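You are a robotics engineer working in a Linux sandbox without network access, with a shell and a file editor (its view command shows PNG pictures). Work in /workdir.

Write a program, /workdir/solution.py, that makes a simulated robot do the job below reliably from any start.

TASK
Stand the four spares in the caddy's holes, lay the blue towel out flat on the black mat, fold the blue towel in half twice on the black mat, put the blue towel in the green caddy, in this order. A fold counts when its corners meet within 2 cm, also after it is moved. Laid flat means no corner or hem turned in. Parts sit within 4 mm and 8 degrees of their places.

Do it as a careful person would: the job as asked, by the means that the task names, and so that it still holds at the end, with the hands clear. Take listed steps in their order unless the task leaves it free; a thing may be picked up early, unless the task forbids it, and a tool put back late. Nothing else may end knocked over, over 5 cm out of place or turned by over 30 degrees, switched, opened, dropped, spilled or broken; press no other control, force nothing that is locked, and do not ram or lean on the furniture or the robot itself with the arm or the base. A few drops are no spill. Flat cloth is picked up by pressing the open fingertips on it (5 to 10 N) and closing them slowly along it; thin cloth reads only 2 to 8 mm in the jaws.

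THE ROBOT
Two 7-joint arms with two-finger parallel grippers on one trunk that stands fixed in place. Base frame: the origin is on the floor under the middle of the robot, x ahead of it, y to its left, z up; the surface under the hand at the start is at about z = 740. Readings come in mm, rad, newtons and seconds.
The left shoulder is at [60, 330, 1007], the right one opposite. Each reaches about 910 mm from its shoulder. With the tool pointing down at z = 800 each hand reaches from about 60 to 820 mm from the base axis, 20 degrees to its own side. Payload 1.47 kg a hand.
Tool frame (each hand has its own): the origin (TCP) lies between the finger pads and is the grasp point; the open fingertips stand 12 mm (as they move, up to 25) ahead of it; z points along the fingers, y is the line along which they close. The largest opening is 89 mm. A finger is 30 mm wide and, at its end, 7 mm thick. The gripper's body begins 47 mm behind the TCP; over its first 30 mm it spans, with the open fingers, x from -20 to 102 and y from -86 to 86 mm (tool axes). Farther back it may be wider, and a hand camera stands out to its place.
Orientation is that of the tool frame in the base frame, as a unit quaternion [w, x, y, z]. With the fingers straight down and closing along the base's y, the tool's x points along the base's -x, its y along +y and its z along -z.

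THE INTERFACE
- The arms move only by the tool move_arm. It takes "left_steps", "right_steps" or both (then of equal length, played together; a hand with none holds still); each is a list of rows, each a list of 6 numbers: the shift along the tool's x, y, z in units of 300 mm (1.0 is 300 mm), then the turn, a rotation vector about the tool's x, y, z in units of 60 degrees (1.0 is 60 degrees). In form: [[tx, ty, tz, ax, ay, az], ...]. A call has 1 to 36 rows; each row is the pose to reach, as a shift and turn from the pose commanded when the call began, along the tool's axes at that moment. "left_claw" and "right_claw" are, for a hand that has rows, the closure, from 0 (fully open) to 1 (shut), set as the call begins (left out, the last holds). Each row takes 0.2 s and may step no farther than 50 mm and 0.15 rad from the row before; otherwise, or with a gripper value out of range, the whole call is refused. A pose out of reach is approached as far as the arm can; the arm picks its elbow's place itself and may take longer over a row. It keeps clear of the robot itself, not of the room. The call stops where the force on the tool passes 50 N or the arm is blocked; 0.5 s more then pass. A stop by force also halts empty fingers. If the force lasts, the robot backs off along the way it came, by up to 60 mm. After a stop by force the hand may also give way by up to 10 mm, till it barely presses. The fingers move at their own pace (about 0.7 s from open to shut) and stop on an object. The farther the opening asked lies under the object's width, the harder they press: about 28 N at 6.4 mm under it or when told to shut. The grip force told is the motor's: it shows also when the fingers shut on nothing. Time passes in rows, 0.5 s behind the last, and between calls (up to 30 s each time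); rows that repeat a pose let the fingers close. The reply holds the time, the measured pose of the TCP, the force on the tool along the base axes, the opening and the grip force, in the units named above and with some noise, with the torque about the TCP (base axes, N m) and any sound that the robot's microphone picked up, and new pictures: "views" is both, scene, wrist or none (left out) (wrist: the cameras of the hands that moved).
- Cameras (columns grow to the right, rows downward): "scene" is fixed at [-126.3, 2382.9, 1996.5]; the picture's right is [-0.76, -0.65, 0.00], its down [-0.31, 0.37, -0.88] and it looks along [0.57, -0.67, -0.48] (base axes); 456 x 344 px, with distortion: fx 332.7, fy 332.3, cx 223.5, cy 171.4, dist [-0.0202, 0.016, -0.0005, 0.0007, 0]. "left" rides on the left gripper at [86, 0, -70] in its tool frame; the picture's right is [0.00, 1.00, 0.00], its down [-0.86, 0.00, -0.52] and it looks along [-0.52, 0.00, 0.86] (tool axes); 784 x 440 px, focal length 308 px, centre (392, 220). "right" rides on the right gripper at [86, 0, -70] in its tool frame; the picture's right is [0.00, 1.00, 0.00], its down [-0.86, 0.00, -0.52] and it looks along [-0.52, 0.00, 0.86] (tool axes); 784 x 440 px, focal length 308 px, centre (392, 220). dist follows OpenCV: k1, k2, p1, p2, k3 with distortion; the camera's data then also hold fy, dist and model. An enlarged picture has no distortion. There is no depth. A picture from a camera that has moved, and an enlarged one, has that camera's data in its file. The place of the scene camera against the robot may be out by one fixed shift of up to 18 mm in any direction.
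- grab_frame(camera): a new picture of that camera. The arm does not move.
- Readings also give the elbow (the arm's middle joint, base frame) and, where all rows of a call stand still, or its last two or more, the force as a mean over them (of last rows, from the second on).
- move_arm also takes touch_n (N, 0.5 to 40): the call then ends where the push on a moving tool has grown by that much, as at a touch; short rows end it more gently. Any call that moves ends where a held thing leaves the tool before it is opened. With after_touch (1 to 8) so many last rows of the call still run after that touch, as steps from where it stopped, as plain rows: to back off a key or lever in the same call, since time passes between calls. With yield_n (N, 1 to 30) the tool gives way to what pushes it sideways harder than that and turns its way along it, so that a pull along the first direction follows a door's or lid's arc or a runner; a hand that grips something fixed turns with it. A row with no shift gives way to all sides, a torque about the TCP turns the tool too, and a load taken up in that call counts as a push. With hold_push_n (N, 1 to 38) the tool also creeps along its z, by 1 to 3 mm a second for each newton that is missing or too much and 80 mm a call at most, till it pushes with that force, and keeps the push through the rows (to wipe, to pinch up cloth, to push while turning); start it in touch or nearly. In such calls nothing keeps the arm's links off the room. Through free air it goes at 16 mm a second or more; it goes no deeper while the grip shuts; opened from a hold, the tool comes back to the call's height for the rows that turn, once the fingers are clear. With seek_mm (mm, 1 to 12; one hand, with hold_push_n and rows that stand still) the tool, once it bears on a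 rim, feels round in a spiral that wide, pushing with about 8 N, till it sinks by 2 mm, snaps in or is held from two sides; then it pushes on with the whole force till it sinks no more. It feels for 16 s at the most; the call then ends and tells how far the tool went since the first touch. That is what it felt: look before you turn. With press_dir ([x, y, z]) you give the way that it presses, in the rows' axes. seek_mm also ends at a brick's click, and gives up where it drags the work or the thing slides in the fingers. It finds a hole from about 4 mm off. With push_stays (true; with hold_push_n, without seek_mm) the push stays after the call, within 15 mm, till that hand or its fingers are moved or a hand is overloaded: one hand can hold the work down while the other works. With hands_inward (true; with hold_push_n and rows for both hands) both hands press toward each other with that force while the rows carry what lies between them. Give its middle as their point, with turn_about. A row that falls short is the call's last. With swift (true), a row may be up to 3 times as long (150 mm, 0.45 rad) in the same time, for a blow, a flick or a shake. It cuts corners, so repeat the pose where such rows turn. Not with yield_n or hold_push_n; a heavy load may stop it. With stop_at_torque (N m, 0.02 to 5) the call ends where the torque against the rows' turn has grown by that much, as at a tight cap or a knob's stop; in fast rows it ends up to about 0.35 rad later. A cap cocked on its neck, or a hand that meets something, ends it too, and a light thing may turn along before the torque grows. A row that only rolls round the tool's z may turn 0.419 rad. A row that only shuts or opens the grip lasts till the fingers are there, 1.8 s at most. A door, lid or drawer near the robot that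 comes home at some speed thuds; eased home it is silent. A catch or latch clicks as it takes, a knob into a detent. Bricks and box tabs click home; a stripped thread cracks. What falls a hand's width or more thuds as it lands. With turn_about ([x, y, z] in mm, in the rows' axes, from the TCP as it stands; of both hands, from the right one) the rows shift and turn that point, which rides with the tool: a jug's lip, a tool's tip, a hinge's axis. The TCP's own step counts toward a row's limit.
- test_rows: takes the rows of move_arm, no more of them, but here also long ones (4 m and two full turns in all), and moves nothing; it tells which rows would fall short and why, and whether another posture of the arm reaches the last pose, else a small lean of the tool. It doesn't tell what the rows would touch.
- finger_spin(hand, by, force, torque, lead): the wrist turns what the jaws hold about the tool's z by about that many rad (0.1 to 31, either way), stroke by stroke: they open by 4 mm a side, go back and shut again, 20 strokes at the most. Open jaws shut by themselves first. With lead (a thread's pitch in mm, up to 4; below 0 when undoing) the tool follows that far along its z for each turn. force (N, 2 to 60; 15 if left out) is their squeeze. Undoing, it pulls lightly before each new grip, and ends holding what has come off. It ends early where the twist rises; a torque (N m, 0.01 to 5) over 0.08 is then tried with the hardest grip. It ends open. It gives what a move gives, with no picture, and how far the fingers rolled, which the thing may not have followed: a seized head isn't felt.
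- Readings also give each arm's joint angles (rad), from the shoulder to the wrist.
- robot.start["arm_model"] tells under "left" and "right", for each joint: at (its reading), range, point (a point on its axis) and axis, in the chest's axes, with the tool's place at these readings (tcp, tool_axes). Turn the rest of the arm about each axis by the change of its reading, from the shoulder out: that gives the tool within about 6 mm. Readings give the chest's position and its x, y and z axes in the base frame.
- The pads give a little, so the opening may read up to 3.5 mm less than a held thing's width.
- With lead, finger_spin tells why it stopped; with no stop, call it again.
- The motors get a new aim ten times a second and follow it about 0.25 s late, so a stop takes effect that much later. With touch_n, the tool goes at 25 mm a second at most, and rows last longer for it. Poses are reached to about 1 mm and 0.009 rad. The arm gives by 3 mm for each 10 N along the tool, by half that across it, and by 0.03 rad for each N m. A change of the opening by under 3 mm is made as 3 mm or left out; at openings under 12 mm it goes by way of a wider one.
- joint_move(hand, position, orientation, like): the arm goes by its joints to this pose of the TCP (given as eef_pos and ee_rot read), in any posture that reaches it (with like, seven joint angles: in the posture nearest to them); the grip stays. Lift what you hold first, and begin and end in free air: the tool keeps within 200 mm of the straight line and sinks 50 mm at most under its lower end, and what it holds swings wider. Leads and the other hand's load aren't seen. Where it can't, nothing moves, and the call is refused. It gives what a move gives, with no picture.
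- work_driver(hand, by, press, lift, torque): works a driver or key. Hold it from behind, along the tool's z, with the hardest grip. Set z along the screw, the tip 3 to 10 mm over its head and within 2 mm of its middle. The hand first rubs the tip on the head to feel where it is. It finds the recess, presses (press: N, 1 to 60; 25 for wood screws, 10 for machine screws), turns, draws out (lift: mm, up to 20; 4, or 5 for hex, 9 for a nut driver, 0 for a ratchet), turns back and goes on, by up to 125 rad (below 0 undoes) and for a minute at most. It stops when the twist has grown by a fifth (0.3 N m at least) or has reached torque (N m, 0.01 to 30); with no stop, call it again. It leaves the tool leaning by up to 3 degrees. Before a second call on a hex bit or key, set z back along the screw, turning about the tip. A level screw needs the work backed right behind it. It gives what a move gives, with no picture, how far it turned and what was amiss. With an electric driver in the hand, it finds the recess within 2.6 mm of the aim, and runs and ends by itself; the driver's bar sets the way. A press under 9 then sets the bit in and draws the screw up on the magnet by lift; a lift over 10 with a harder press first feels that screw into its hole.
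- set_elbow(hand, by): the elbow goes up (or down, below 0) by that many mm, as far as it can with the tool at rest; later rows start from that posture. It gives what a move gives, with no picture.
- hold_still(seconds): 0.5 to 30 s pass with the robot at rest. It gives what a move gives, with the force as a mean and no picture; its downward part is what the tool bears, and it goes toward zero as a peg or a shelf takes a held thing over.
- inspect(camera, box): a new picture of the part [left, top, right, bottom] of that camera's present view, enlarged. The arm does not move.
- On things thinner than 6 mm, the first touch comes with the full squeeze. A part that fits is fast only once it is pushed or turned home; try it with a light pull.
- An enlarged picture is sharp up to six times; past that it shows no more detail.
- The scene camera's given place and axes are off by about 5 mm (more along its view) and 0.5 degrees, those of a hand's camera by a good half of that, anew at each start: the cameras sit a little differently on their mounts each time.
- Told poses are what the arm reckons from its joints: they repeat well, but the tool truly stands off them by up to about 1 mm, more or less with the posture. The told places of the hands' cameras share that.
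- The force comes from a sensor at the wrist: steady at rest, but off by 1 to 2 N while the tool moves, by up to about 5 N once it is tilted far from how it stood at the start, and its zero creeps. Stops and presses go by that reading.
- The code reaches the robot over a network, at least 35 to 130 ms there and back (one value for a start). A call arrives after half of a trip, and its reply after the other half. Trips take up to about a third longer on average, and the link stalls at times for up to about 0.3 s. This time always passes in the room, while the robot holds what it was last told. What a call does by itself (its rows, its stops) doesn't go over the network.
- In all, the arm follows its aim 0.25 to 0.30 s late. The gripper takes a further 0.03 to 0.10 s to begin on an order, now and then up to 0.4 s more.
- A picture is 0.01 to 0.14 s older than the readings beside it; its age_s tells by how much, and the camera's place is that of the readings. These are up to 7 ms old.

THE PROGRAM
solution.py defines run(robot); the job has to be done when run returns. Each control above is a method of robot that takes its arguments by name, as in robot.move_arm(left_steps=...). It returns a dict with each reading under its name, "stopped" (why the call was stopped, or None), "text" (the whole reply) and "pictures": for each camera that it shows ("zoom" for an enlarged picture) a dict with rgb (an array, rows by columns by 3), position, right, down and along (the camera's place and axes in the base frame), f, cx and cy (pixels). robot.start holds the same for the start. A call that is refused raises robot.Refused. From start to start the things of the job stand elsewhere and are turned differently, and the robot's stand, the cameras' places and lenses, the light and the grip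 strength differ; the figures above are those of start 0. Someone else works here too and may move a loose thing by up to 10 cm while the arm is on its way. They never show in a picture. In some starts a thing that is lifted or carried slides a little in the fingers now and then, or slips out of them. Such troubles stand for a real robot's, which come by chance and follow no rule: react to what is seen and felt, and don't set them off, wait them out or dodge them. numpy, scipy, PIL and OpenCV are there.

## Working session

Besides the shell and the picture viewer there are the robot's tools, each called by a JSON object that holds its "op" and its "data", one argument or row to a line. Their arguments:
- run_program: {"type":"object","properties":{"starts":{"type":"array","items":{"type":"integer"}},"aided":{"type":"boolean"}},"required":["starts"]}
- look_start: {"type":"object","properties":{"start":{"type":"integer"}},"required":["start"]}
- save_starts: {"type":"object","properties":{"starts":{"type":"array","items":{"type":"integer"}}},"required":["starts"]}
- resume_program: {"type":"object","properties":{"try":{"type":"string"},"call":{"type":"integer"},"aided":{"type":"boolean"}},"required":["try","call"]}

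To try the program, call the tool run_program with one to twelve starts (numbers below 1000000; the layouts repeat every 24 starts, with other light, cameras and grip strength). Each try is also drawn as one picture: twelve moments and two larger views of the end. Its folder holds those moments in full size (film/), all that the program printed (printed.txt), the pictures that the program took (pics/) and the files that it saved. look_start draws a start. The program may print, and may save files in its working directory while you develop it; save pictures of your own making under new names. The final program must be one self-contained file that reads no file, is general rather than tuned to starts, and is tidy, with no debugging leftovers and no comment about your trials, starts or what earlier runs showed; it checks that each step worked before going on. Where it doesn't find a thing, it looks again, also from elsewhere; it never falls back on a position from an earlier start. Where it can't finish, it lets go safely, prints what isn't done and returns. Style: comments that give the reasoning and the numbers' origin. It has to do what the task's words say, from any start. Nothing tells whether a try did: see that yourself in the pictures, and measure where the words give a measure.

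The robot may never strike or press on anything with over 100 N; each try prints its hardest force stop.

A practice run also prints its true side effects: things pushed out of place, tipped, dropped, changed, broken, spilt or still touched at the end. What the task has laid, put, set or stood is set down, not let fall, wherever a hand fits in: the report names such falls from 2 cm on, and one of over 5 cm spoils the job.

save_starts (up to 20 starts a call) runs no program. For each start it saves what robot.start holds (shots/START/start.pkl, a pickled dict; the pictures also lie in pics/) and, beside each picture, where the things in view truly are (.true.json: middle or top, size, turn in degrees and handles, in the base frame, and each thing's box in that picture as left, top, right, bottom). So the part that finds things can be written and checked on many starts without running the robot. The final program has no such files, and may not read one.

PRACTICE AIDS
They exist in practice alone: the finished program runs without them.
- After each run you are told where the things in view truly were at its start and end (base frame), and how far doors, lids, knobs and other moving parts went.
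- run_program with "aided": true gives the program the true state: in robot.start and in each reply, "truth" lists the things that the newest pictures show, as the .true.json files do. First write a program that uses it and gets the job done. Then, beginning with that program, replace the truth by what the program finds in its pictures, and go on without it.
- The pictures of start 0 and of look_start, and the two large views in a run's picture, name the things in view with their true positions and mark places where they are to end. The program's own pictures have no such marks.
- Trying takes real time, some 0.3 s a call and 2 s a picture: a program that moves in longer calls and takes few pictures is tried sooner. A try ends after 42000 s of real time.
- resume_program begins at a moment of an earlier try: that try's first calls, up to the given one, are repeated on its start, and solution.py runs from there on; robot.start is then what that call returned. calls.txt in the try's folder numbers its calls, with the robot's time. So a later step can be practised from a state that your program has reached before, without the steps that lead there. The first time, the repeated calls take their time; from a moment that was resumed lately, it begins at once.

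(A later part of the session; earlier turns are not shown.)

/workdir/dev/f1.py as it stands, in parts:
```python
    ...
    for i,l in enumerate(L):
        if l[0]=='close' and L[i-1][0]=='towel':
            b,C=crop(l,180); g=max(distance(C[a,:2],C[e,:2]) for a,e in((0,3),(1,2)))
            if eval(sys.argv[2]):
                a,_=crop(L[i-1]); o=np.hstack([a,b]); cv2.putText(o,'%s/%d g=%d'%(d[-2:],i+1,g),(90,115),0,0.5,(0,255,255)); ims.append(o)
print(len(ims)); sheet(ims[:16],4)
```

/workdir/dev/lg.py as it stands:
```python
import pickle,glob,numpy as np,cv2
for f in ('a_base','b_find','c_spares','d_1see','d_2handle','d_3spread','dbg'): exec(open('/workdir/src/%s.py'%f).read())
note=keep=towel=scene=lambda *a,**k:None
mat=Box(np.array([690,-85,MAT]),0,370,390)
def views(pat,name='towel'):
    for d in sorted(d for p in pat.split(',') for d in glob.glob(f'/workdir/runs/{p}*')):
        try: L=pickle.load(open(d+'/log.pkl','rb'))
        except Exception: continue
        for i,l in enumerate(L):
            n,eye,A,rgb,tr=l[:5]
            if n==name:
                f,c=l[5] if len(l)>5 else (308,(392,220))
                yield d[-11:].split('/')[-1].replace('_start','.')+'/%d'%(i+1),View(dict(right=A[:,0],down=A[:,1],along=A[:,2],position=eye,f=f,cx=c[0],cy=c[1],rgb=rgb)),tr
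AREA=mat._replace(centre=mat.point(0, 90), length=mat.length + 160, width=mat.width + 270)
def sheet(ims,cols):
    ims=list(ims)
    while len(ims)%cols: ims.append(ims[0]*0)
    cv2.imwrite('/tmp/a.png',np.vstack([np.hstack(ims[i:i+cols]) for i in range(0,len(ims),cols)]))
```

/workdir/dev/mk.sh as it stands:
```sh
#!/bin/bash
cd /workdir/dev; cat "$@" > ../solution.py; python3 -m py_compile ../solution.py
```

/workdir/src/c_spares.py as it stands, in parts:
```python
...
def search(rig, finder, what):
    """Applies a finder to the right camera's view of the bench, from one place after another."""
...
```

```bash
cd /workdir/dev; cat > f2.py <<'P'
import glob,re,sys,numpy as np
for d in sorted(glob.glob('../runs/%s*'%sys.argv[1])):
    S={}
    for l in open(d+'/notes.txt'):
        w=l.split()[2:]
        if not w: continue
        if w[0]=='TOWEL': c=np.array(eval(re.search(r'\[\[.*\]\]',l).group(0)))
        if w[:2]==['GAP','fold1']: S={'f1':c}
        if w[0]=='held': S['o']=w[1]+w[2]; S['h']=None; S['n']=S.get('n',0)+1
        if w[0]=='TOWEL' and S.get('h',0) is None: S['h']=c
        if w[:2]==['TOWEL','landed']: S['l']=c
        if w[:2]==['GAP','fold2']:
            o=sorted(range(4),key=lambda k:(S['f1'][k,0]<600,S['f1'][k,2]*(1 if S['f1'][k,0]>600 else -1))); r=S['f1'][o[0]]
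            f=lambda a:' '.join('%d,%d,%d'%tuple(p) for p in a)
            print(d[-2:],'%d'%float(w[3]),S['o'],S['n'],'| held',f(S['h'][o[2:]]-r+[250,0,0]),'| land',f(S['l'][o[2:]]-r),'| end',f(c[o]-r))
P
python3 f2.py "09[03]_" | sort -k2 -n; sed -e "s/L\[i-1\]\[0\]=='towel'/L[i-1][0]=='close'/; s/for a,e in((0,3),(1,2))/for a in range(4) for e in range(4)/; s/crop(l,180)/crop(l,300)/; s/crop(L\[i-1\])/crop(L[i-1],180)/" f1.py > f3.py; python3 f3.py "09[03]_" "g>19"
```

```text
28 6 [2.7,2.3] 1 | held -3,6,3 -4,1,2 | land -24,5,27 -25,0,30 | end 0,2,-2 1,8,0 0,6,3 -2,2,8
35 6 [2.4,2.4] 3 | held -2,3,3 -3,1,3 | land -22,0,24 -23,-3,26 | end -4,1,-2 -2,3,3 2,1,3 0,-1,5
43 6 [2.9,2.9] 1 | held 4,14,-12 2,10,-12 | land -13,15,10 -14,11,14 | end 4,13,-18 5,18,-16 8,18,-6 6,16,-5
38 7 [2.9,2.4] 1 | held -5,1,7 -6,-1,6 | land -25,4,29 -26,2,32 | end -1,1,0 1,3,1 -2,4,4 -6,3,13
43 7 [2.4,2.9] 1 | held -8,1,4 -7,-3,3 | land -29,3,27 -30,-2,27 | end -8,3,0 -10,5,3 -7,5,5 -9,-2,12
25 8 [2.8,2.5] 1 | held -4,8,5 -3,7,3 | land -21,5,27 -22,4,28 | end -4,4,-2 -3,10,11 3,6,14 2,3,16
37 8 [2.9,2.4] 1 | held 3,5,-2 -3,0,0 | land -18,6,17 -18,0,26 | end 0,2,-4 7,6,-1 4,6,0 3,3,8
37 9 [2.9,2.9] 1 | held 6,7,2 -1,1,5 | land -17,4,22 -17,-2,32 | end 0,1,1 9,3,4 2,4,5 3,1,16
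26 10 [2.4,2.4] 3 | held -8,3,6 -5,-1,3 | land -28,-4,27 -29,-8,24 | end -7,4,0 -11,4,6 -3,-3,4 -9,-5,8
27 12 [2.4,2.7] 1 | held -7,-1,7 -6,-6,5 | land -30,-3,30 -31,-8,31 | end -3,2,0 -7,1,6 -5,-2,7 -8,-9,15
29 12 [2.9,2.9] 2 | held 1,1,6 -2,-5,6 | land -25,-3,25 -26,-9,31 | end 0,0,-1 3,3,3 -2,-2,8 -4,-7,15
36 12 [3.3,2.4] 1 | held -1,-2,4 12,-2,-5 | land -20,-3,21 -23,-4,7 | end -4,3,-2 3,2,2 1,-3,5 -9,0,17
44 12 [2.9,2.4] 3 | held -3,-2,4 -7,-6,5 | land -24,0,25 -25,-4,31 | end -3,-4,0 -13,-4,0 -1,0,3 -4,1,10
30 13 [2.3,2.3] 1 | held -4,-1,0 -1,-6,-3 | land -26,-1,23 -27,-6,21 | end -6,4,1 -3,6,0 -6,0,14 -10,-5,14
45 13 [2.5,2.8] 1 | held -3,0,-2 6,-8,-8 | land -22,7,25 -23,-1,15 | end -3,3,-1 -3,4,1 0,10,4 -12,3,3
45 14 [2.8,3.1] 3 | held -1,5,7 -2,1,7 | land -22,10,28 -22,6,31 | end -1,-2,0 -2,0,2 1,12,2 -2,11,15
39 15 [2.4,2.8] 1 | held -1,1,-1 2,-4,-3 | land -26,-2,18 -26,-7,16 | end 0,0,-1 -5,-1,3 -8,-3,9 -15,-5,7
24 16 [2.4,2.0] 1 | held -2,-3,2 0,-5,-1 | land -24,-4,22 -25,-6,21 | end 8,1,-2 1,3,-2 -4,-4,14 -6,-7,14
34 18 [2.4,2.4] 1 | held -4,4,-1 -13,13,5 | land -30,3,20 -29,12,28 | end -1,0,-2 -8,12,-2 -18,7,5 -5,12,-1
41 18 [2.3,2.7] 1 | held -11,4,6 12,1,-7 | land -27,2,31 -30,-2,8 | end -8,5,0 -9,5,3 -2,1,14 -20,-3,21
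31 20 [2.9,2.9] 1 | held 19,1,0 2,-16,10 | land -14,-1,11 -13,-19,29 | end 3,-2,0 13,-4,4 -7,-2,14 4,-18,17
42 20 [2.3,2.7] 2 | held -13,10,7 0,2,0 | land -29,7,31 -30,0,18 | end -1,-1,0 -9,7,4 -9,11,16 -21,5,11
40 21 [3.6,2.9] 1 | held 9,-10,2 -9,-1,12 | land -30,-6,20 -28,3,38 | end -1,0,0 -3,2,0 -11,-8,18 6,5,11
42 21 [2.7,2.3] 1 | held -7,6,7 -4,3,5 | land -31,8,22 -32,5,21 | end -1,0,0 -4,6,6 -13,8,3 -21,8,16
45 22 [2.8,3.1] 1 | held -11,2,3 -4,-2,-2 | land -24,3,29 -26,-1,22 | end -5,1,-2 -15,3,-4 7,6,4 -6,0,8
37 23 [2.9,2.9] 1 | held -11,-3,4 12,-5,-9 | land -25,-2,32 -27,-4,9 | end -6,1,0 -8,1,1 6,-1,3 -17,-1,16
40 24 [2.9,2.9] 2 | held -12,5,6 -3,-5,1 | land -25,7,34 -26,-2,26 | end -4,2,-1 -11,4,-2 6,9,6 -16,-2,13
45 24 [2.8,2.8] 1 | held 20,17,5 14,12,7 | land -10,20,24 -11,14,33 | end -1,1,0 16,18,3 8,20,9 9,17,18
36 26 [2.7,2.4] 1 | held -13,-6,10 2,-15,1 | land -25,-3,37 -27,-12,21 | end -3,2,0 -20,6,7 5,-3,13 -14,-8,13
32 27 [2.9,2.5] 1 | held -13,-1,6 -1,-8,0 | land -26,1,35 -27,-6,23 | end -7,6,0 -19,13,3 6,2,3 -13,-1,15
42 27 [2.3,2.7] 1 | held -12,12,7 -2,8,1 | land -31,15,31 -33,10,22 | end 2,0,0 -8,4,2 -10,13,0 -22,13,20
45 27 [2.8,2.8] 1 | held -8,15,9 -3,13,5 | land -28,18,26 -30,15,22 | end 1,0,0 -2,8,2 -7,17,9 -20,17,10
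37 31 [2.9,2.4] 1 | held -8,7,9 0,0,4 | land -25,3,27 -27,-4,20 | end 0,0,0 31,-2,2 26,3,11 2,4,14
46 32 [2.0,2.4] 1 | held 0,4,1 6,-24,-10 | land -21,1,23 -31,-26,15 | end -3,2,0 -5,5,2 -2,0,13 -22,-23,16
14
```

View /tmp/a.png

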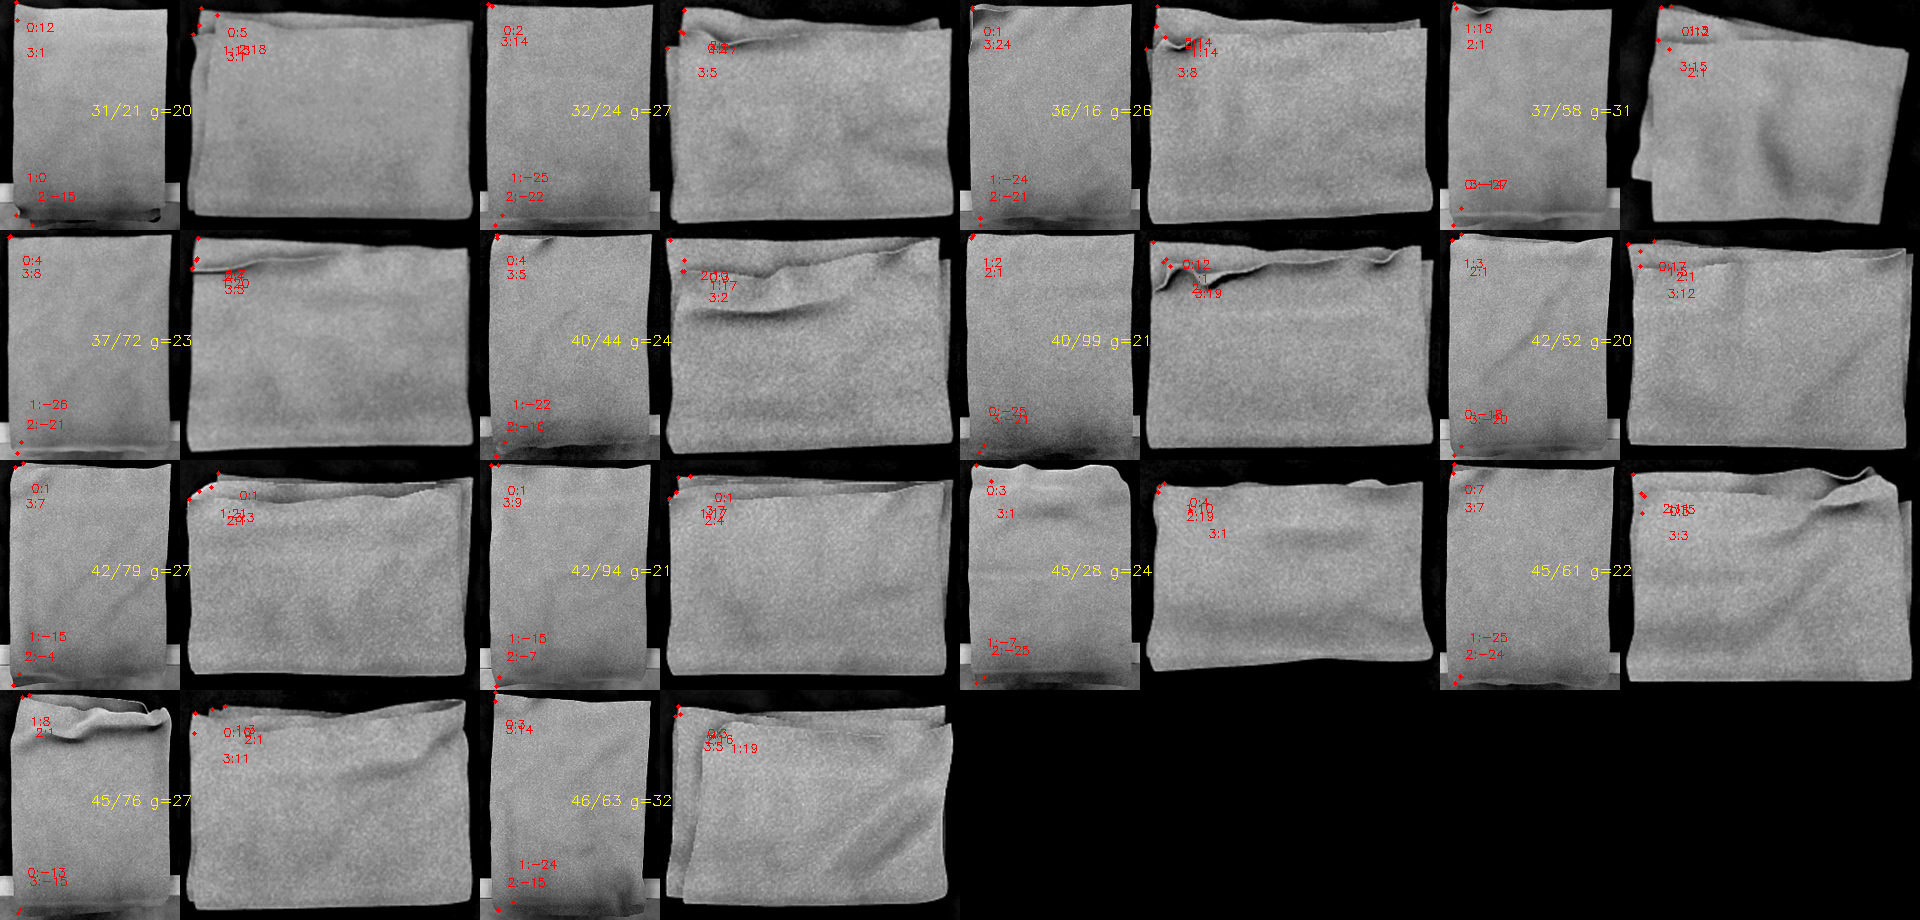

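```bash
cd /workdir/dev; cat > f4.py <<'P'
import glob,re,sys,numpy as np
np.set_printoptions(precision=2,suppress=True,linewidth=150)
R=[]
for d in sorted(glob.glob('../runs/%s*'%sys.argv[1])):
    T=[]
    for l in open(d+'/notes.txt'):
        w=l.split()[2:]
        if not w: continue
        if w[0]=='TOWEL': T.append(np.array(eval(re.search(r'\[\[.*\]\]',l).group(0)),float))
        if w[0]=='level': P=[np.array(x.split(),float) for x in re.findall(r'\[([^\]]*)\]',l)]
        if w[:2]==['GAP','fold1']:
            C=T[-4:]; o=sorted(range(4),key=lambda k:(C[0][k,0]>620,-C[0][k,1])); F,Pn,Tr,E=[c[o] for c in C]  # NL NR FL FR ; left half ends on top
            aim=((F[2,1]+F[3,1])/2-P[0][1])-((F[0,1]+F[1,1])/2-P[1][1])
            pin=((Pn[2,1]+Pn[3,1])/2-P[0][1])-((Pn[0,1]+Pn[1,1])/2-P[1][1])
            pinx=(Pn[0,0]-Pn[1,0]+Pn[2,0]-Pn[3,0])/2-(F[0,0]-F[1,0]+F[2,0]-F[3,0])/2
            R.append([aim,pin,pinx,(F[0,0]-F[1,0]+F[2,0]-F[3,0])/2,Tr[0,0]-Tr[1,0],Tr[2,0]-Tr[3,0],E[0,0]-E[1,0],E[2,0]-E[3,0],E[0,1]-E[1,1],E[2,1]-E[3,1],E[2,2]-E[3,2]])
R=np.array(R); print('aim pin pinx rot trailN trailF endN endF yN yF zF',len(R)); print(R.mean(0)); print(np.median(R,0)); print(R.std(0)); print(np.corrcoef(R.T)[4:10])
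P
python3 f4.py "09[03]_"
```

```text
aim pin pinx rot trailN trailF endN endF yN yF zF 57
[-2.82 -1.85 -1.38  1.38  1.05  3.3  -4.04  0.74  7.14  4.19  5.19]
[-3.2 -1.8 -1.5  1.   0.   2.  -4.  -3.   5.   2.   5. ]
[2.97 4.42 4.35 5.75 9.17 9.77 6.48 9.6  7.09 8.27 5.18]
[[ 0.34  0.19  0.4   0.    1.    0.64  0.65  0.72  0.06  0.2  -0.31]
 [ 0.37  0.16  0.55 -0.16  0.64  1.    0.55  0.88  0.16  0.05 -0.32]
 [ 0.37  0.23  0.3  -0.06  0.65  0.55  1.    0.59  0.18  0.13 -0.12]
 [ 0.38  0.08  0.54 -0.08  0.72  0.88  0.59  1.    0.17 -0.04 -0.34]
 [ 0.11 -0.04  0.19  0.02  0.06  0.16  0.18  0.17  1.    0.28 -0.18]
 [ 0.32  0.35  0.19 -0.17  0.2   0.05  0.13 -0.04  0.28  1.   -0.26]]
```

```bash
cd /workdir/src; ls -la; cat mk.sh res.sh; wc -l *.py
```

```text
total 192
drwxr-xr-x 2 agent agent  4096 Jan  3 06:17 .
drwxr-xr-x 9 agent agent  4096 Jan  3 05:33 ..
-rw-r--r-- 1 agent agent   963 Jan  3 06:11 _entry.py
-rw-r--r-- 1 agent agent 20699 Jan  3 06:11 a_base.py
-rw-r--r-- 1 agent agent 10905 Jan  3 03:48 b_find.py
-rw-r--r-- 1 agent agent 17258 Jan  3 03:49 c_spares.py
-rw-r--r-- 1 agent agent  5648 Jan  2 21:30 d_1see.py
-rw-r--r-- 1 agent agent 10427 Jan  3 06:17 d_2handle.py
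-rw-r--r-- 1 agent agent  9159 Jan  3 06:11 d_3spread.py
-rw-r--r-- 1 agent agent 12995 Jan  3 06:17 d_4fold.py
-rw-r--r-- 1 agent agent  7227 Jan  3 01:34 dbg.py
-rw-r--r-- 1 agent agent  3999 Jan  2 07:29 e1.py
-rw-r--r-- 1 agent agent   239 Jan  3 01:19 e2.py
-rw-r--r-- 1 agent agent   828 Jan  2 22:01 e3.py
-rw-r--r-- 1 agent agent  3537 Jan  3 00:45 e4.py
-rw-r--r-- 1 agent agent  1029 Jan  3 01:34 e5.py
-rw-r--r-- 1 agent agent   344 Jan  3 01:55 e6.py
-rw-r--r-- 1 agent agent  1245 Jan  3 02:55 e7.py
-rw-r--r-- 1 agent agent  1544 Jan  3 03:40 e8.py
-rw-r--r-- 1 agent agent   652 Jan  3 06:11 e9.py
-rwxr-xr-x 1 agent agent   240 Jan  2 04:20 mk.sh
-rw-r--r-- 1 agent agent     0 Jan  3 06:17 none.py
-rwxr-xr-x 1 agent agent   510 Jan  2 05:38 res.sh
-rw-r--r-- 1 agent agent  1215 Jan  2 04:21 t1.py
-rw-r--r-- 1 agent agent   139 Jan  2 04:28 t2.py
-rw-r--r-- 1 agent agent   280 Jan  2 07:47 t3.py
-rw-r--r-- 1 agent agent   138 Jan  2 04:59 t4.py
-rw-r--r-- 1 agent agent  1128 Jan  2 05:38 t5.py
-rw-r--r-- 1 agent agent   381 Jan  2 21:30 t6.py
#!/bin/bash
# usage: mk.sh entry.py  (dev build)
cd /workdir/src; cat a_base.py b_find.py c_spares.py $(ls d_*.py 2>/dev/null) dbg.py $1 > ../solution.py; python3 -m py_compile ../solution.py; python3 -m pyflakes ../solution.py 2>/dev/null
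#!/bin/bash
# res.sh entry.py RUN:CALL ... : dev build for resuming (carries the calibrations over)
cd /workdir/src; python3 - "$@" <<'P'
import sys,re
S={}
for a in sys.argv[2:]:
    r,c=a.split(':')[:2]
    setup=eval(re.search(r'SETUP (.*)',open(f'../runs/{r}/notes.txt').read()).group(1))
    t=[l.split() for l in open(f'../runs/{r}/calls.txt')]; t=[float(l[1]) for l in t if l and l[0]==c][0]
    S[t]=(a,setup)
open('_entry.py','w').write('SETUPS = %r\n'%S+open(sys.argv[1]).read())
P
./mk.sh _entry.py
    15 _entry.py
   451 a_base.py
   204 b_find.py
   358 c_spares.py
   111 d_1see.py
   217 d_2handle.py
   176 d_3spread.py
   263 d_4fold.py
    83 dbg.py
    67 e1.py
     5 e2.py
    18 e3.py
    60 e4.py
    17 e5.py
     8 e6.py
    19 e7.py
    30 e8.py
    14 e9.py
     0 none.py
    19 t1.py
     6 t2.py
    10 t3.py
     5 t4.py
    19 t5.py
    10 t6.py
  2185 total
```

```bash
cd /workdir/src; cat a_base.py
```

```text
"""Stand four spares in a caddy, then spread a towel, fold it twice and lay it in the caddy.

Lengths are in mm and angles in degrees, in the base frame. All places come from the hand cameras;
the scene camera is too far off to be of use. Only the things' sizes and colours are given here.
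"""
from collections import Counter, namedtuple
from itertools import combinations

import cv2
import numpy as np
from scipy.ndimage import gaussian_filter1d, map_coordinates, maximum_filter1d
from scipy.optimize import least_squares
from scipy.spatial.transform import Rotation

UP = np.array([0., 0., 1.])
HANDS = ('left', 'right')
OTHER = {'left': 'right', 'right': 'left'}
SIDE = {'left': 1, 'right': -1}
SHOULDER = {hand: np.array([60., 330. * SIDE[hand]]) for hand in HANDS}
WIDE = 88.8                              # the full opening, as it reads
CAMERA = np.array([86., 0., -70.])       # a hand camera in its tool's frame
FINGERTIP = (((15, 47.5, 10.1), (15, 50.5, 10.1)),      # an open finger's outline, in the tool's frame:
             ((15, 52.4, 8), (15, 52.4, -3)),           # its front edge, its back, the end of its pad
             ((-8, 45.4, 11.5), (10, 45.4, 11.5)))
LOOK_DOWN = 31                           # with this lean of the tool its camera looks straight down
ELBOW_LIMIT = -378                       # the wall is at y = -545, and the elbow's housing is bulky

TABLE = 740.
MAT = TABLE + 3
CADDY_FLOOR, BLOCK_TOP, CADDY_RIM = MAT + 1, MAT + 29, MAT + 31

# Hue from, hue to, least saturation, after white balance. Glare pales the pot's lid and the
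# carton's top, so their limits are low; wood (0.5) differs from the phial (0.75) in saturation.
COLOURS = {'blue': (195, 235, 0.22), 'towel': (195, 235, 0.3), 'green': (100, 165, 0.25), 'yellow': (41, 66, 0.42),
           'orange': (12, 37, 0.66), 'wood': (20, 42, 0.36)}


class Setback(Exception):
    """A step has not worked out."""


# ---------------------------------------------------------------------------------- geometry

def unit(vector):
    return np.asarray(vector, float) / np.linalg.norm(vector)


def distance(a, b):
    return float(np.linalg.norm(np.subtract(a, b)))


def wrap(angle, period=360):
    """The equal angle nearest to zero."""
    return (angle + period / 2) % period - period / 2


def toward(heading):
    """The level unit vector with this heading."""
    return np.array([np.cos(np.radians(heading)), np.sin(np.radians(heading)), 0.])


def heading_of(vector):
    return float(np.degrees(np.arctan2(vector[1], vector[0])))


def angle_from(first, second):
    """The turn about the vertical from one vector to another; also for rows of vectors."""
    return np.degrees(np.arctan2(np.cross(first, second)[..., 2], (first * second).sum(-1)))


def at_height(point, z):
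    return np.array([point[0], point[1], z], float)


def turn(axis, angle):
    return Rotation.from_rotvec(np.radians(angle) * np.asarray(axis, float)).as_matrix()


def turn_between(first, second):
    """The rotation vector (rad) from one orientation to another, in the first one's axes."""
    return Rotation.from_matrix(first.T @ second).as_rotvec()


def tool(heading=0., lean=0., roll=0.):
    """The orientation with the fingers leaning from straight down toward the heading.

    At roll 0 the camera is on the upper, far side and the jaws close across the heading.
    """
    return turn(UP, heading) @ turn([0, -1, 0], lean) @ np.diag([1., -1., -1.]) @ turn(UP, roll)


def bearing(hand, point):
    """The heading from a hand's shoulder to a point. Leaning this way is easiest on the wrist."""
    return heading_of(np.asarray(point[:2]) - SHOULDER[hand])


def outstretched(hand, point, lean, roll=0.):
    return np.array(point, float), tool(bearing(hand, point), lean, roll)


def raised(pose, by):
    return pose[0] + by * UP, pose[1]


def looking(eye, axes=tool(0, LOOK_DOWN)):
    """The tool's pose that puts its camera at the eye."""
    return np.asarray(eye, float) - axes @ CAMERA, axes


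def finger_length(opening):
    """How far the fingertips stand ahead of the TCP: 12 mm when open, 24 when shut.

    The fingers swing on links of 55 mm whose pivots lie 8.9 mm off the middle.
    """
    return np.sqrt(55 ** 2 - (opening / 2 - 8.9) ** 2) - 30.04


def meeting_point(lines):
    """The point nearest to all (origin, direction) lines, and its greatest distance from them."""
    across = [np.eye(3) - np.outer(way, way) for _, way in lines]
    point = np.linalg.solve(sum(across), sum(a @ origin for a, (origin, _) in zip(across, lines)))
    return point, max(np.linalg.norm(np.cross(point - origin, way)) for origin, way in lines)


def circle(radius, count=32, phase=0.):
    angles = np.radians(phase + np.arange(count) * 360 / count)
    return radius * np.c_[np.cos(angles), np.sin(angles)]


# ---------------------------------------------------------------------------------- pictures

def sample(image, pixels):
    """Interpolated values of a one-channel image; a pixel's middle lies at +0.5."""
    return map_coordinates(image, [pixels[..., 1] - .5, pixels[..., 0] - .5], order=1, mode='nearest')


def patches(mask, least=1):
    """The outer contours of a mask's patches, largest first, in pixel coordinates."""
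    contours = cv2.findContours(mask.astype(np.uint8), cv2.RETR_EXTERNAL, cv2.CHAIN_APPROX_NONE)[0]
    contours = sorted(contours, key=cv2.contourArea, reverse=True)
    return [c[:, 0] + .5 for c in contours if cv2.contourArea(c) >= least]


def opened(mask, size=3):
    return cv2.morphologyEx(mask.astype(np.uint8), cv2.MORPH_OPEN, np.ones((size, size)))


def area_of(polygon):
    return cv2.contourArea(np.float32(polygon[:, :2]))


class Box(namedtuple('Box', 'centre heading length width')):
    """A level rectangle; its length lies along the heading."""

    @classmethod
    def around(cls, points, near=0.):
        """The smallest one that holds the points, with the heading nearest to `near`."""
        centre, sides, angle = cv2.minAreaRect(np.float32(np.asarray(points)[:, :2]))
        heading = near + wrap(angle - near, 90)
        if round((heading - angle) / 90) % 2:
            sides = sides[::-1]
        return cls(at_height(centre, MAT), heading, *sides)

    def point(self, ahead=0., left=0., z=MAT):
        return at_height(self.centre + ahead * toward(self.heading) + left * toward(self.heading + 90), z)

    def local(self, points):
        """Ahead and to the left of the middle."""
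        return (np.asarray(points)[..., :2] - self.centre[:2]) @ turn(UP, self.heading)[:2, :2]

    def holds(self, points, margin=0.):
        return (np.abs(self.local(points)) <= np.array([self.length, self.width]) / 2 + margin).all(-1)


def around(point, size):
    return Box(at_height(point, MAT), 0., size, size)


class View:
    """A hand camera's picture, corrected for the camera's seat and its colour cast."""

    def __init__(self, picture, shift=np.zeros(3), gains=1.):
        self.axes = np.array([picture[key] for key in ('right', 'down', 'along')], float).T
        self.eye = np.array(picture['position'], float) + self.axes @ shift
        self.focal = picture['f']
        self.middle = np.array([picture['cx'], picture['cy']], float)
        self.rgb = np.float32(picture['rgb'] * gains)
        smooth = cv2.GaussianBlur(self.rgb, (0, 0), 0.7)
        self.grey = smooth.mean(2)
        self.hue, self.saturation, self.value = cv2.split(cv2.cvtColor(smooth, cv2.COLOR_RGB2HSV))

    def blank(self, points):
        """Takes the colour out of the convex thing with these corners."""
        cv2.fillConvexPoly(self.saturation, cv2.convexHull(np.int32(self.pixels(points))), 0)

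    def pixels(self, points):
        local = (np.asarray(points, float) - self.eye) @ self.axes
        return self.middle + self.focal * local[..., :2] / np.maximum(local[..., 2:], 1)

    def rays(self, pixels):
        flat = (np.asarray(pixels, float) - self.middle) / self.focal
        rays = np.concatenate([flat, np.ones_like(flat[..., :1])], -1) @ self.axes.T
        return rays / np.linalg.norm(rays, axis=-1, keepdims=True)

    def on_level(self, pixels, z):
        rays = self.rays(pixels)
        return self.eye + rays * (z - self.eye[2]) / np.minimum(rays[..., 2:], -0.01)

    def mask(self, colour):
        first, last, least = COLOURS[colour]
        return (self.hue > first) & (self.hue < last) & (self.saturation > least) & (self.value > 25)

    def inside(self, pixels, margin=2):
        return ((pixels > margin) & (pixels < np.array(self.grey.shape[::-1]) - margin)).all(-1)


# ---------------------------------------------------------------------------------- the robot

class Arm:
    """One arm's kinematics, to foresee where its elbow will go."""

    def __init__(self, model, chest):
        self.zero = np.array(model['at'])
        self.limits = np.array(model['range']).T
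        self.pivots = np.array(model['point']) + chest
        self.hinges = np.array([unit(axis) for axis in model['axis']])
        self.tcp = np.array(model['tcp']) + chest
        self.tool_axes = Rotation.from_matrix(np.array(model['tool_axes']).T).as_matrix()

    def forward(self, joints):
        """The tool's pose, and each joint's pivot and axis."""
        turns = Rotation.from_rotvec(self.hinges * (joints - self.zero)[:, None]).as_matrix()
        axes, shift, pivots, hinges = np.eye(3), np.zeros(3), [], []
        for pivot, hinge, joint in zip(self.pivots, self.hinges, turns):
            pivots.append(axes @ pivot + shift)
            hinges.append(axes @ hinge)
            axes, shift = axes @ joint, shift + axes @ (pivot - joint @ pivot)
        return axes @ self.tcp + shift, axes @ self.tool_axes, np.array(pivots), np.array(hinges)

    def reach(self, joints, pose, elbow_y=None, locked=()):
        """The joints that give the pose with the least change, as rows do, and the elbow's y.

        With elbow_y the one joint to spare is used to bring the elbow there.
        """
        for _ in range(40):
            point, axes, pivots, hinges = self.forward(joints)
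            error = np.r_[pose[0] - point, 200 * axes @ turn_between(axes, pose[1])]    # 200 mm a radian
            slopes = np.vstack([np.cross(hinges, point - pivots).T, 200 * hinges.T])
            slopes[:, list(locked)] = 0
            if elbow_y is not None:
                error = np.r_[error, 0.2 * (elbow_y - pivots[3, 1])]
                slopes = np.vstack([slopes, 0.2 * np.cross(hinges, pivots[3] - pivots)[:, 1] * (np.arange(7) < 3)])
            if np.linalg.norm(error) < 0.3:
                break
            change = slopes.T @ np.linalg.solve(slopes @ slopes.T + 100 * np.eye(len(error)), error)
            joints = np.clip(joints + change * 0.3 / max(np.abs(change).max(), 0.3), *self.limits)
        return joints, pivots[3, 1]

    def neutral(self, pose):
        """The joints that give the pose with the elbow on top and the forearm least twisted."""
        joints = np.array([0., 0., 0., 2., 0., 0.5, 0.])
        for locked in ((2, 4), (2,)):
            joints = self.reach(joints, pose, locked=locked)[0]
        return joints

    def middle_line(self, pose):
        """Points along the arm from the elbow to the fingers."""
        pivots = self.forward(self.neutral(pose))[2]
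        return np.linspace(pivots[[3, 4, 6]], [*pivots[[4, 6]], pose[0]], 8).reshape(-1, 3)

    def outmost_elbow(self, joints, path):
        outmost = np.inf
        for pose in path:
            joints, elbow_y = self.reach(joints, pose)
            outmost = min(outmost, elbow_y)
        return outmost


class Rig:
    """The robot, moved by poses in the base frame."""

    def __init__(self, robot):
        self.robot = robot
        self.reply = robot.start
        dbg_start(robot)  #DBG
        self.arms = {hand: Arm(robot.start['arm_model'][hand], np.array(robot.start['chest position'])) for hand in HANDS}
        self.shift = {hand: np.zeros(3) for hand in HANDS}
        self.gains = {hand: np.ones(3) for hand in HANDS}
        self.stopped = None

    def position(self, hand):
        return np.array(self.reply[hand + '_eef_pos'], float)

    def axes(self, hand):
        w, x, y, z = self.reply[hand + '_ee_rot']
        return Rotation.from_quat([x, y, z, w]).as_matrix()

    def pose(self, hand):
        return self.position(hand), self.axes(hand)

    def joints(self, hand):
        return np.array(self.reply[hand + '_joint angles'])

    def reaches(self, hand, pose):
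        """Whether the arm gets there with its elbow still bent and its wrist short of the stop at 3.05 rad."""
        arm = self.arms[hand]
        joints = arm.neutral(pose)
        return distance(arm.forward(joints)[0], pose[0]) < 2 and joints[3] > 0.7 and abs(joints[6]) < 2.75

    def room_between(self, poses):
        """The least distance between the arms' middle lines with the hands in these poses."""
        left, right = (self.arms[hand].middle_line(poses[hand]) for hand in HANDS)
        return np.linalg.norm(left[:, None] - right, axis=2).min()

    def opening(self, hand):
        return self.reply[hand + '_opening']

    def call(self, control, **arguments):
        try:
            self.reply = getattr(self.robot, control)(**arguments)
        except self.robot.Refused as refusal:
            raise Setback(f'{control} was refused: {refusal}')
        self.stopped = self.reply['stopped']
        dbg_call(self, control)  #DBG

    def view(self, hand):
        reply = self.robot.grab_frame(camera=hand)
        dbg_truth(reply, 1)  #DBG
        view = View(reply['pictures'][hand], self.shift[hand], self.gains[hand])
        opening = self.opening(hand)
        for side in (1, -1):                          # the pads take on the colour of what is near them
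            pad = [(x, side * (opening / 2 + y), z) for x in (-16, 16) for y in (-0.5, 8) for z in (-30, finger_length(opening))]
            view.blank(self.position(hand) + pad @ self.axes(hand).T)
        return view

    def play(self, paths, jaws=None, **options):
        """Plays one pose a row, 36 rows a call, until a call is stopped."""
        for first in range(0, len(next(iter(paths.values()))), 36):
            arguments = dict(options)
            for hand, path in paths.items():
                origin, axes = self.pose(hand)
                arguments[hand + '_steps'] = [
                    np.r_[axes.T @ (point - origin) / 300, np.degrees(turn_between(axes, goal)) / 60].tolist()
                    for point, goal in path[first:first + 36]]
                opening = jaws.get(hand) if isinstance(jaws, dict) else jaws
                if opening is not None:
                    arguments[hand + '_claw'] = float(np.clip(1 - opening / WIDE, 0, 1))
            self.call('move_arm', **arguments)
            if self.stopped:
                break

    def move(self, routes, jaws=None, step=35., rest=0, **options):
        """Moves hands through (point, axes) poses together, `step` mm a row; None keeps a value.

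        Without a touch guard or a push, a stop or a pose that is not reached is a setback.
        """
        routes = {hand: route if isinstance(route, list) else [route] for hand, route in routes.items()}
        paths = {hand: [self.pose(hand)] for hand in routes}
        for leg in range(max(map(len, routes.values()))):
            legs = {}
            for hand, route in routes.items():
                origin, axes = paths[hand][-1]
                point, goal = route[min(leg, len(route) - 1)]
                legs[hand] = (origin, axes, np.zeros(3) if point is None else point - origin,
                              np.zeros(3) if goal is None else turn_between(axes, goal))
            rows = int(max(max(np.linalg.norm(shift) / step, np.linalg.norm(spin) / 0.13)
                           for _, _, shift, spin in legs.values())) + 1
            for hand, (origin, axes, shift, spin) in legs.items():
                paths[hand] += [(origin + shift * part, axes @ Rotation.from_rotvec(spin * part).as_matrix())
                                for part in np.arange(1, rows + 1) / rows]
        if 'right' in paths:
            self.keep_elbow_in(paths['right'])
        self.play({hand: path[1:] + path[-1:] * rest for hand, path in paths.items()}, jaws, **options)
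        if not options:
            if self.stopped:
                raise Setback(f'a move was stopped ({self.stopped})')
            for hand, path in paths.items():
                if distance(self.position(hand), path[-1][0]) > 25:
                    note('SHORT', hand, self.position(hand), self.joints(hand).round(2).tolist(), why(self))  #DBG
                    raise Setback(f'the {hand} hand did not reach {path[-1][0].round()}')

    def keep_elbow_in(self, path):
        """Swings the right elbow inward first if the path would take it to the wall."""
        arm, joints = self.arms['right'], self.joints('right')
        pose = arm.forward(joints)[:2]
        now = self.reply['right_elbow'][1]
        if arm.outmost_elbow(joints, path) > min(ELBOW_LIMIT, now - 3):
            return
        postures = [joints]
        for inward in range(30, 211, 30):       # in small steps, as the tool strays between postures
            postures.append(arm.reach(postures[-1], pose, now + inward)[0])
            if arm.outmost_elbow(postures[-1], path) > ELBOW_LIMIT + 15:
                note('swing', inward, now, self.position('right'), path[-1][0])  #DBG
                for posture in postures[1:]:
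                    self.posture('right', path[0], posture)
                return
        raise Setback('the right elbow would meet the wall')

    def grip(self, hands, opening, **options):
        """Opens or shuts the jaws in place; such a row lasts till the fingers are there."""
        hands = [hands] if isinstance(hands, str) else hands
        self.play({hand: [self.pose(hand)] for hand in hands}, opening, **options)

    def rise(self, hands, by, jaws=None):
        hands = [hands] if isinstance(hands, str) else hands
        self.move({hand: (self.position(hand) + by * UP, None) for hand in hands}, jaws)

    def posture(self, hand, pose, like=None):
        """Goes to a pose by the joints.

        Rows let the elbow drift, and may turn the forearm over where the wrist gets straight.
        Not for poses with the wrist bent up: to those joint_move swings the elbow far out.
        """
        like = self.arms[hand].neutral(pose) if like is None else like
        x, y, z, w = Rotation.from_matrix(pose[1]).as_quat().tolist()
        try:
            self.call('joint_move', hand=hand, position=pose[0].tolist(), orientation=[w, x, y, z], like=like.tolist())
        except Setback:
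            note('REFUSED', hand, pose[0], like)  #DBG
            if distance(pose[0], self.position(hand)) < 3:
                raise
            self.move({hand: pose})
        if np.abs(like - self.joints(hand)).max() > 0.12: note('POSTURE', hand, pose[0], like.round(2).tolist(), self.joints(hand).round(2).tolist(), self.reply[hand + '_elbow'])  #DBG
        if self.stopped:
            raise Setback(f'the {hand} arm was stopped ({self.stopped})')

    def calibrate(self, hand, views):
        """Finds how a camera sits from where it sees the tips of the open fingers.

        The fingers are dark and ride with the camera, so they stay dark in the brightest of
        several pictures. What is left, a turn of about 0.3 degrees, is 0.5 mm at working range.
        """
        image = np.log(np.max([view.grey for view in views], 0) + 20)
        lean = np.radians(LOOK_DOWN)
        to_camera = np.array([[0, 1, 0], [-np.cos(lean), 0, -np.sin(lean)], [-np.sin(lean), 0, np.cos(lean)]])
        shifts = np.stack(np.meshgrid(*[np.arange(-32, 32, 0.5)] * 2), -1).reshape(-1, 1, 2)
        lines = []
        for side in (1, -1):
            score = 0
            for ends in FINGERTIP:
                local = (np.linspace(*ends, 8) * [1, side, 1] - CAMERA) @ to_camera.T
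                pixels = views[0].middle + views[0].focal * local[:, :2] / local[:, 2:]
                outward = side * unit(pixels[-1] - pixels[0])[::-1] * [1.5, -1.5]
                score = score + (sample(image, pixels + shifts + outward)
                                 - sample(image, pixels + shifts - outward)).mean(1).clip(0) ** 0.5
            tip = to_camera @ (np.mean(FINGERTIP[0], 0) * [1, side, 1] - CAMERA)
            seen = tip[:2] / tip[2] + shifts[score.argmax(), 0] / views[0].focal
            lines.append((tip, unit([*seen, 1])))
        shift, miss = meeting_point(lines)
        if miss < 1.5 and np.abs(shift).max() < 14:
            self.shift[hand] = shift
```

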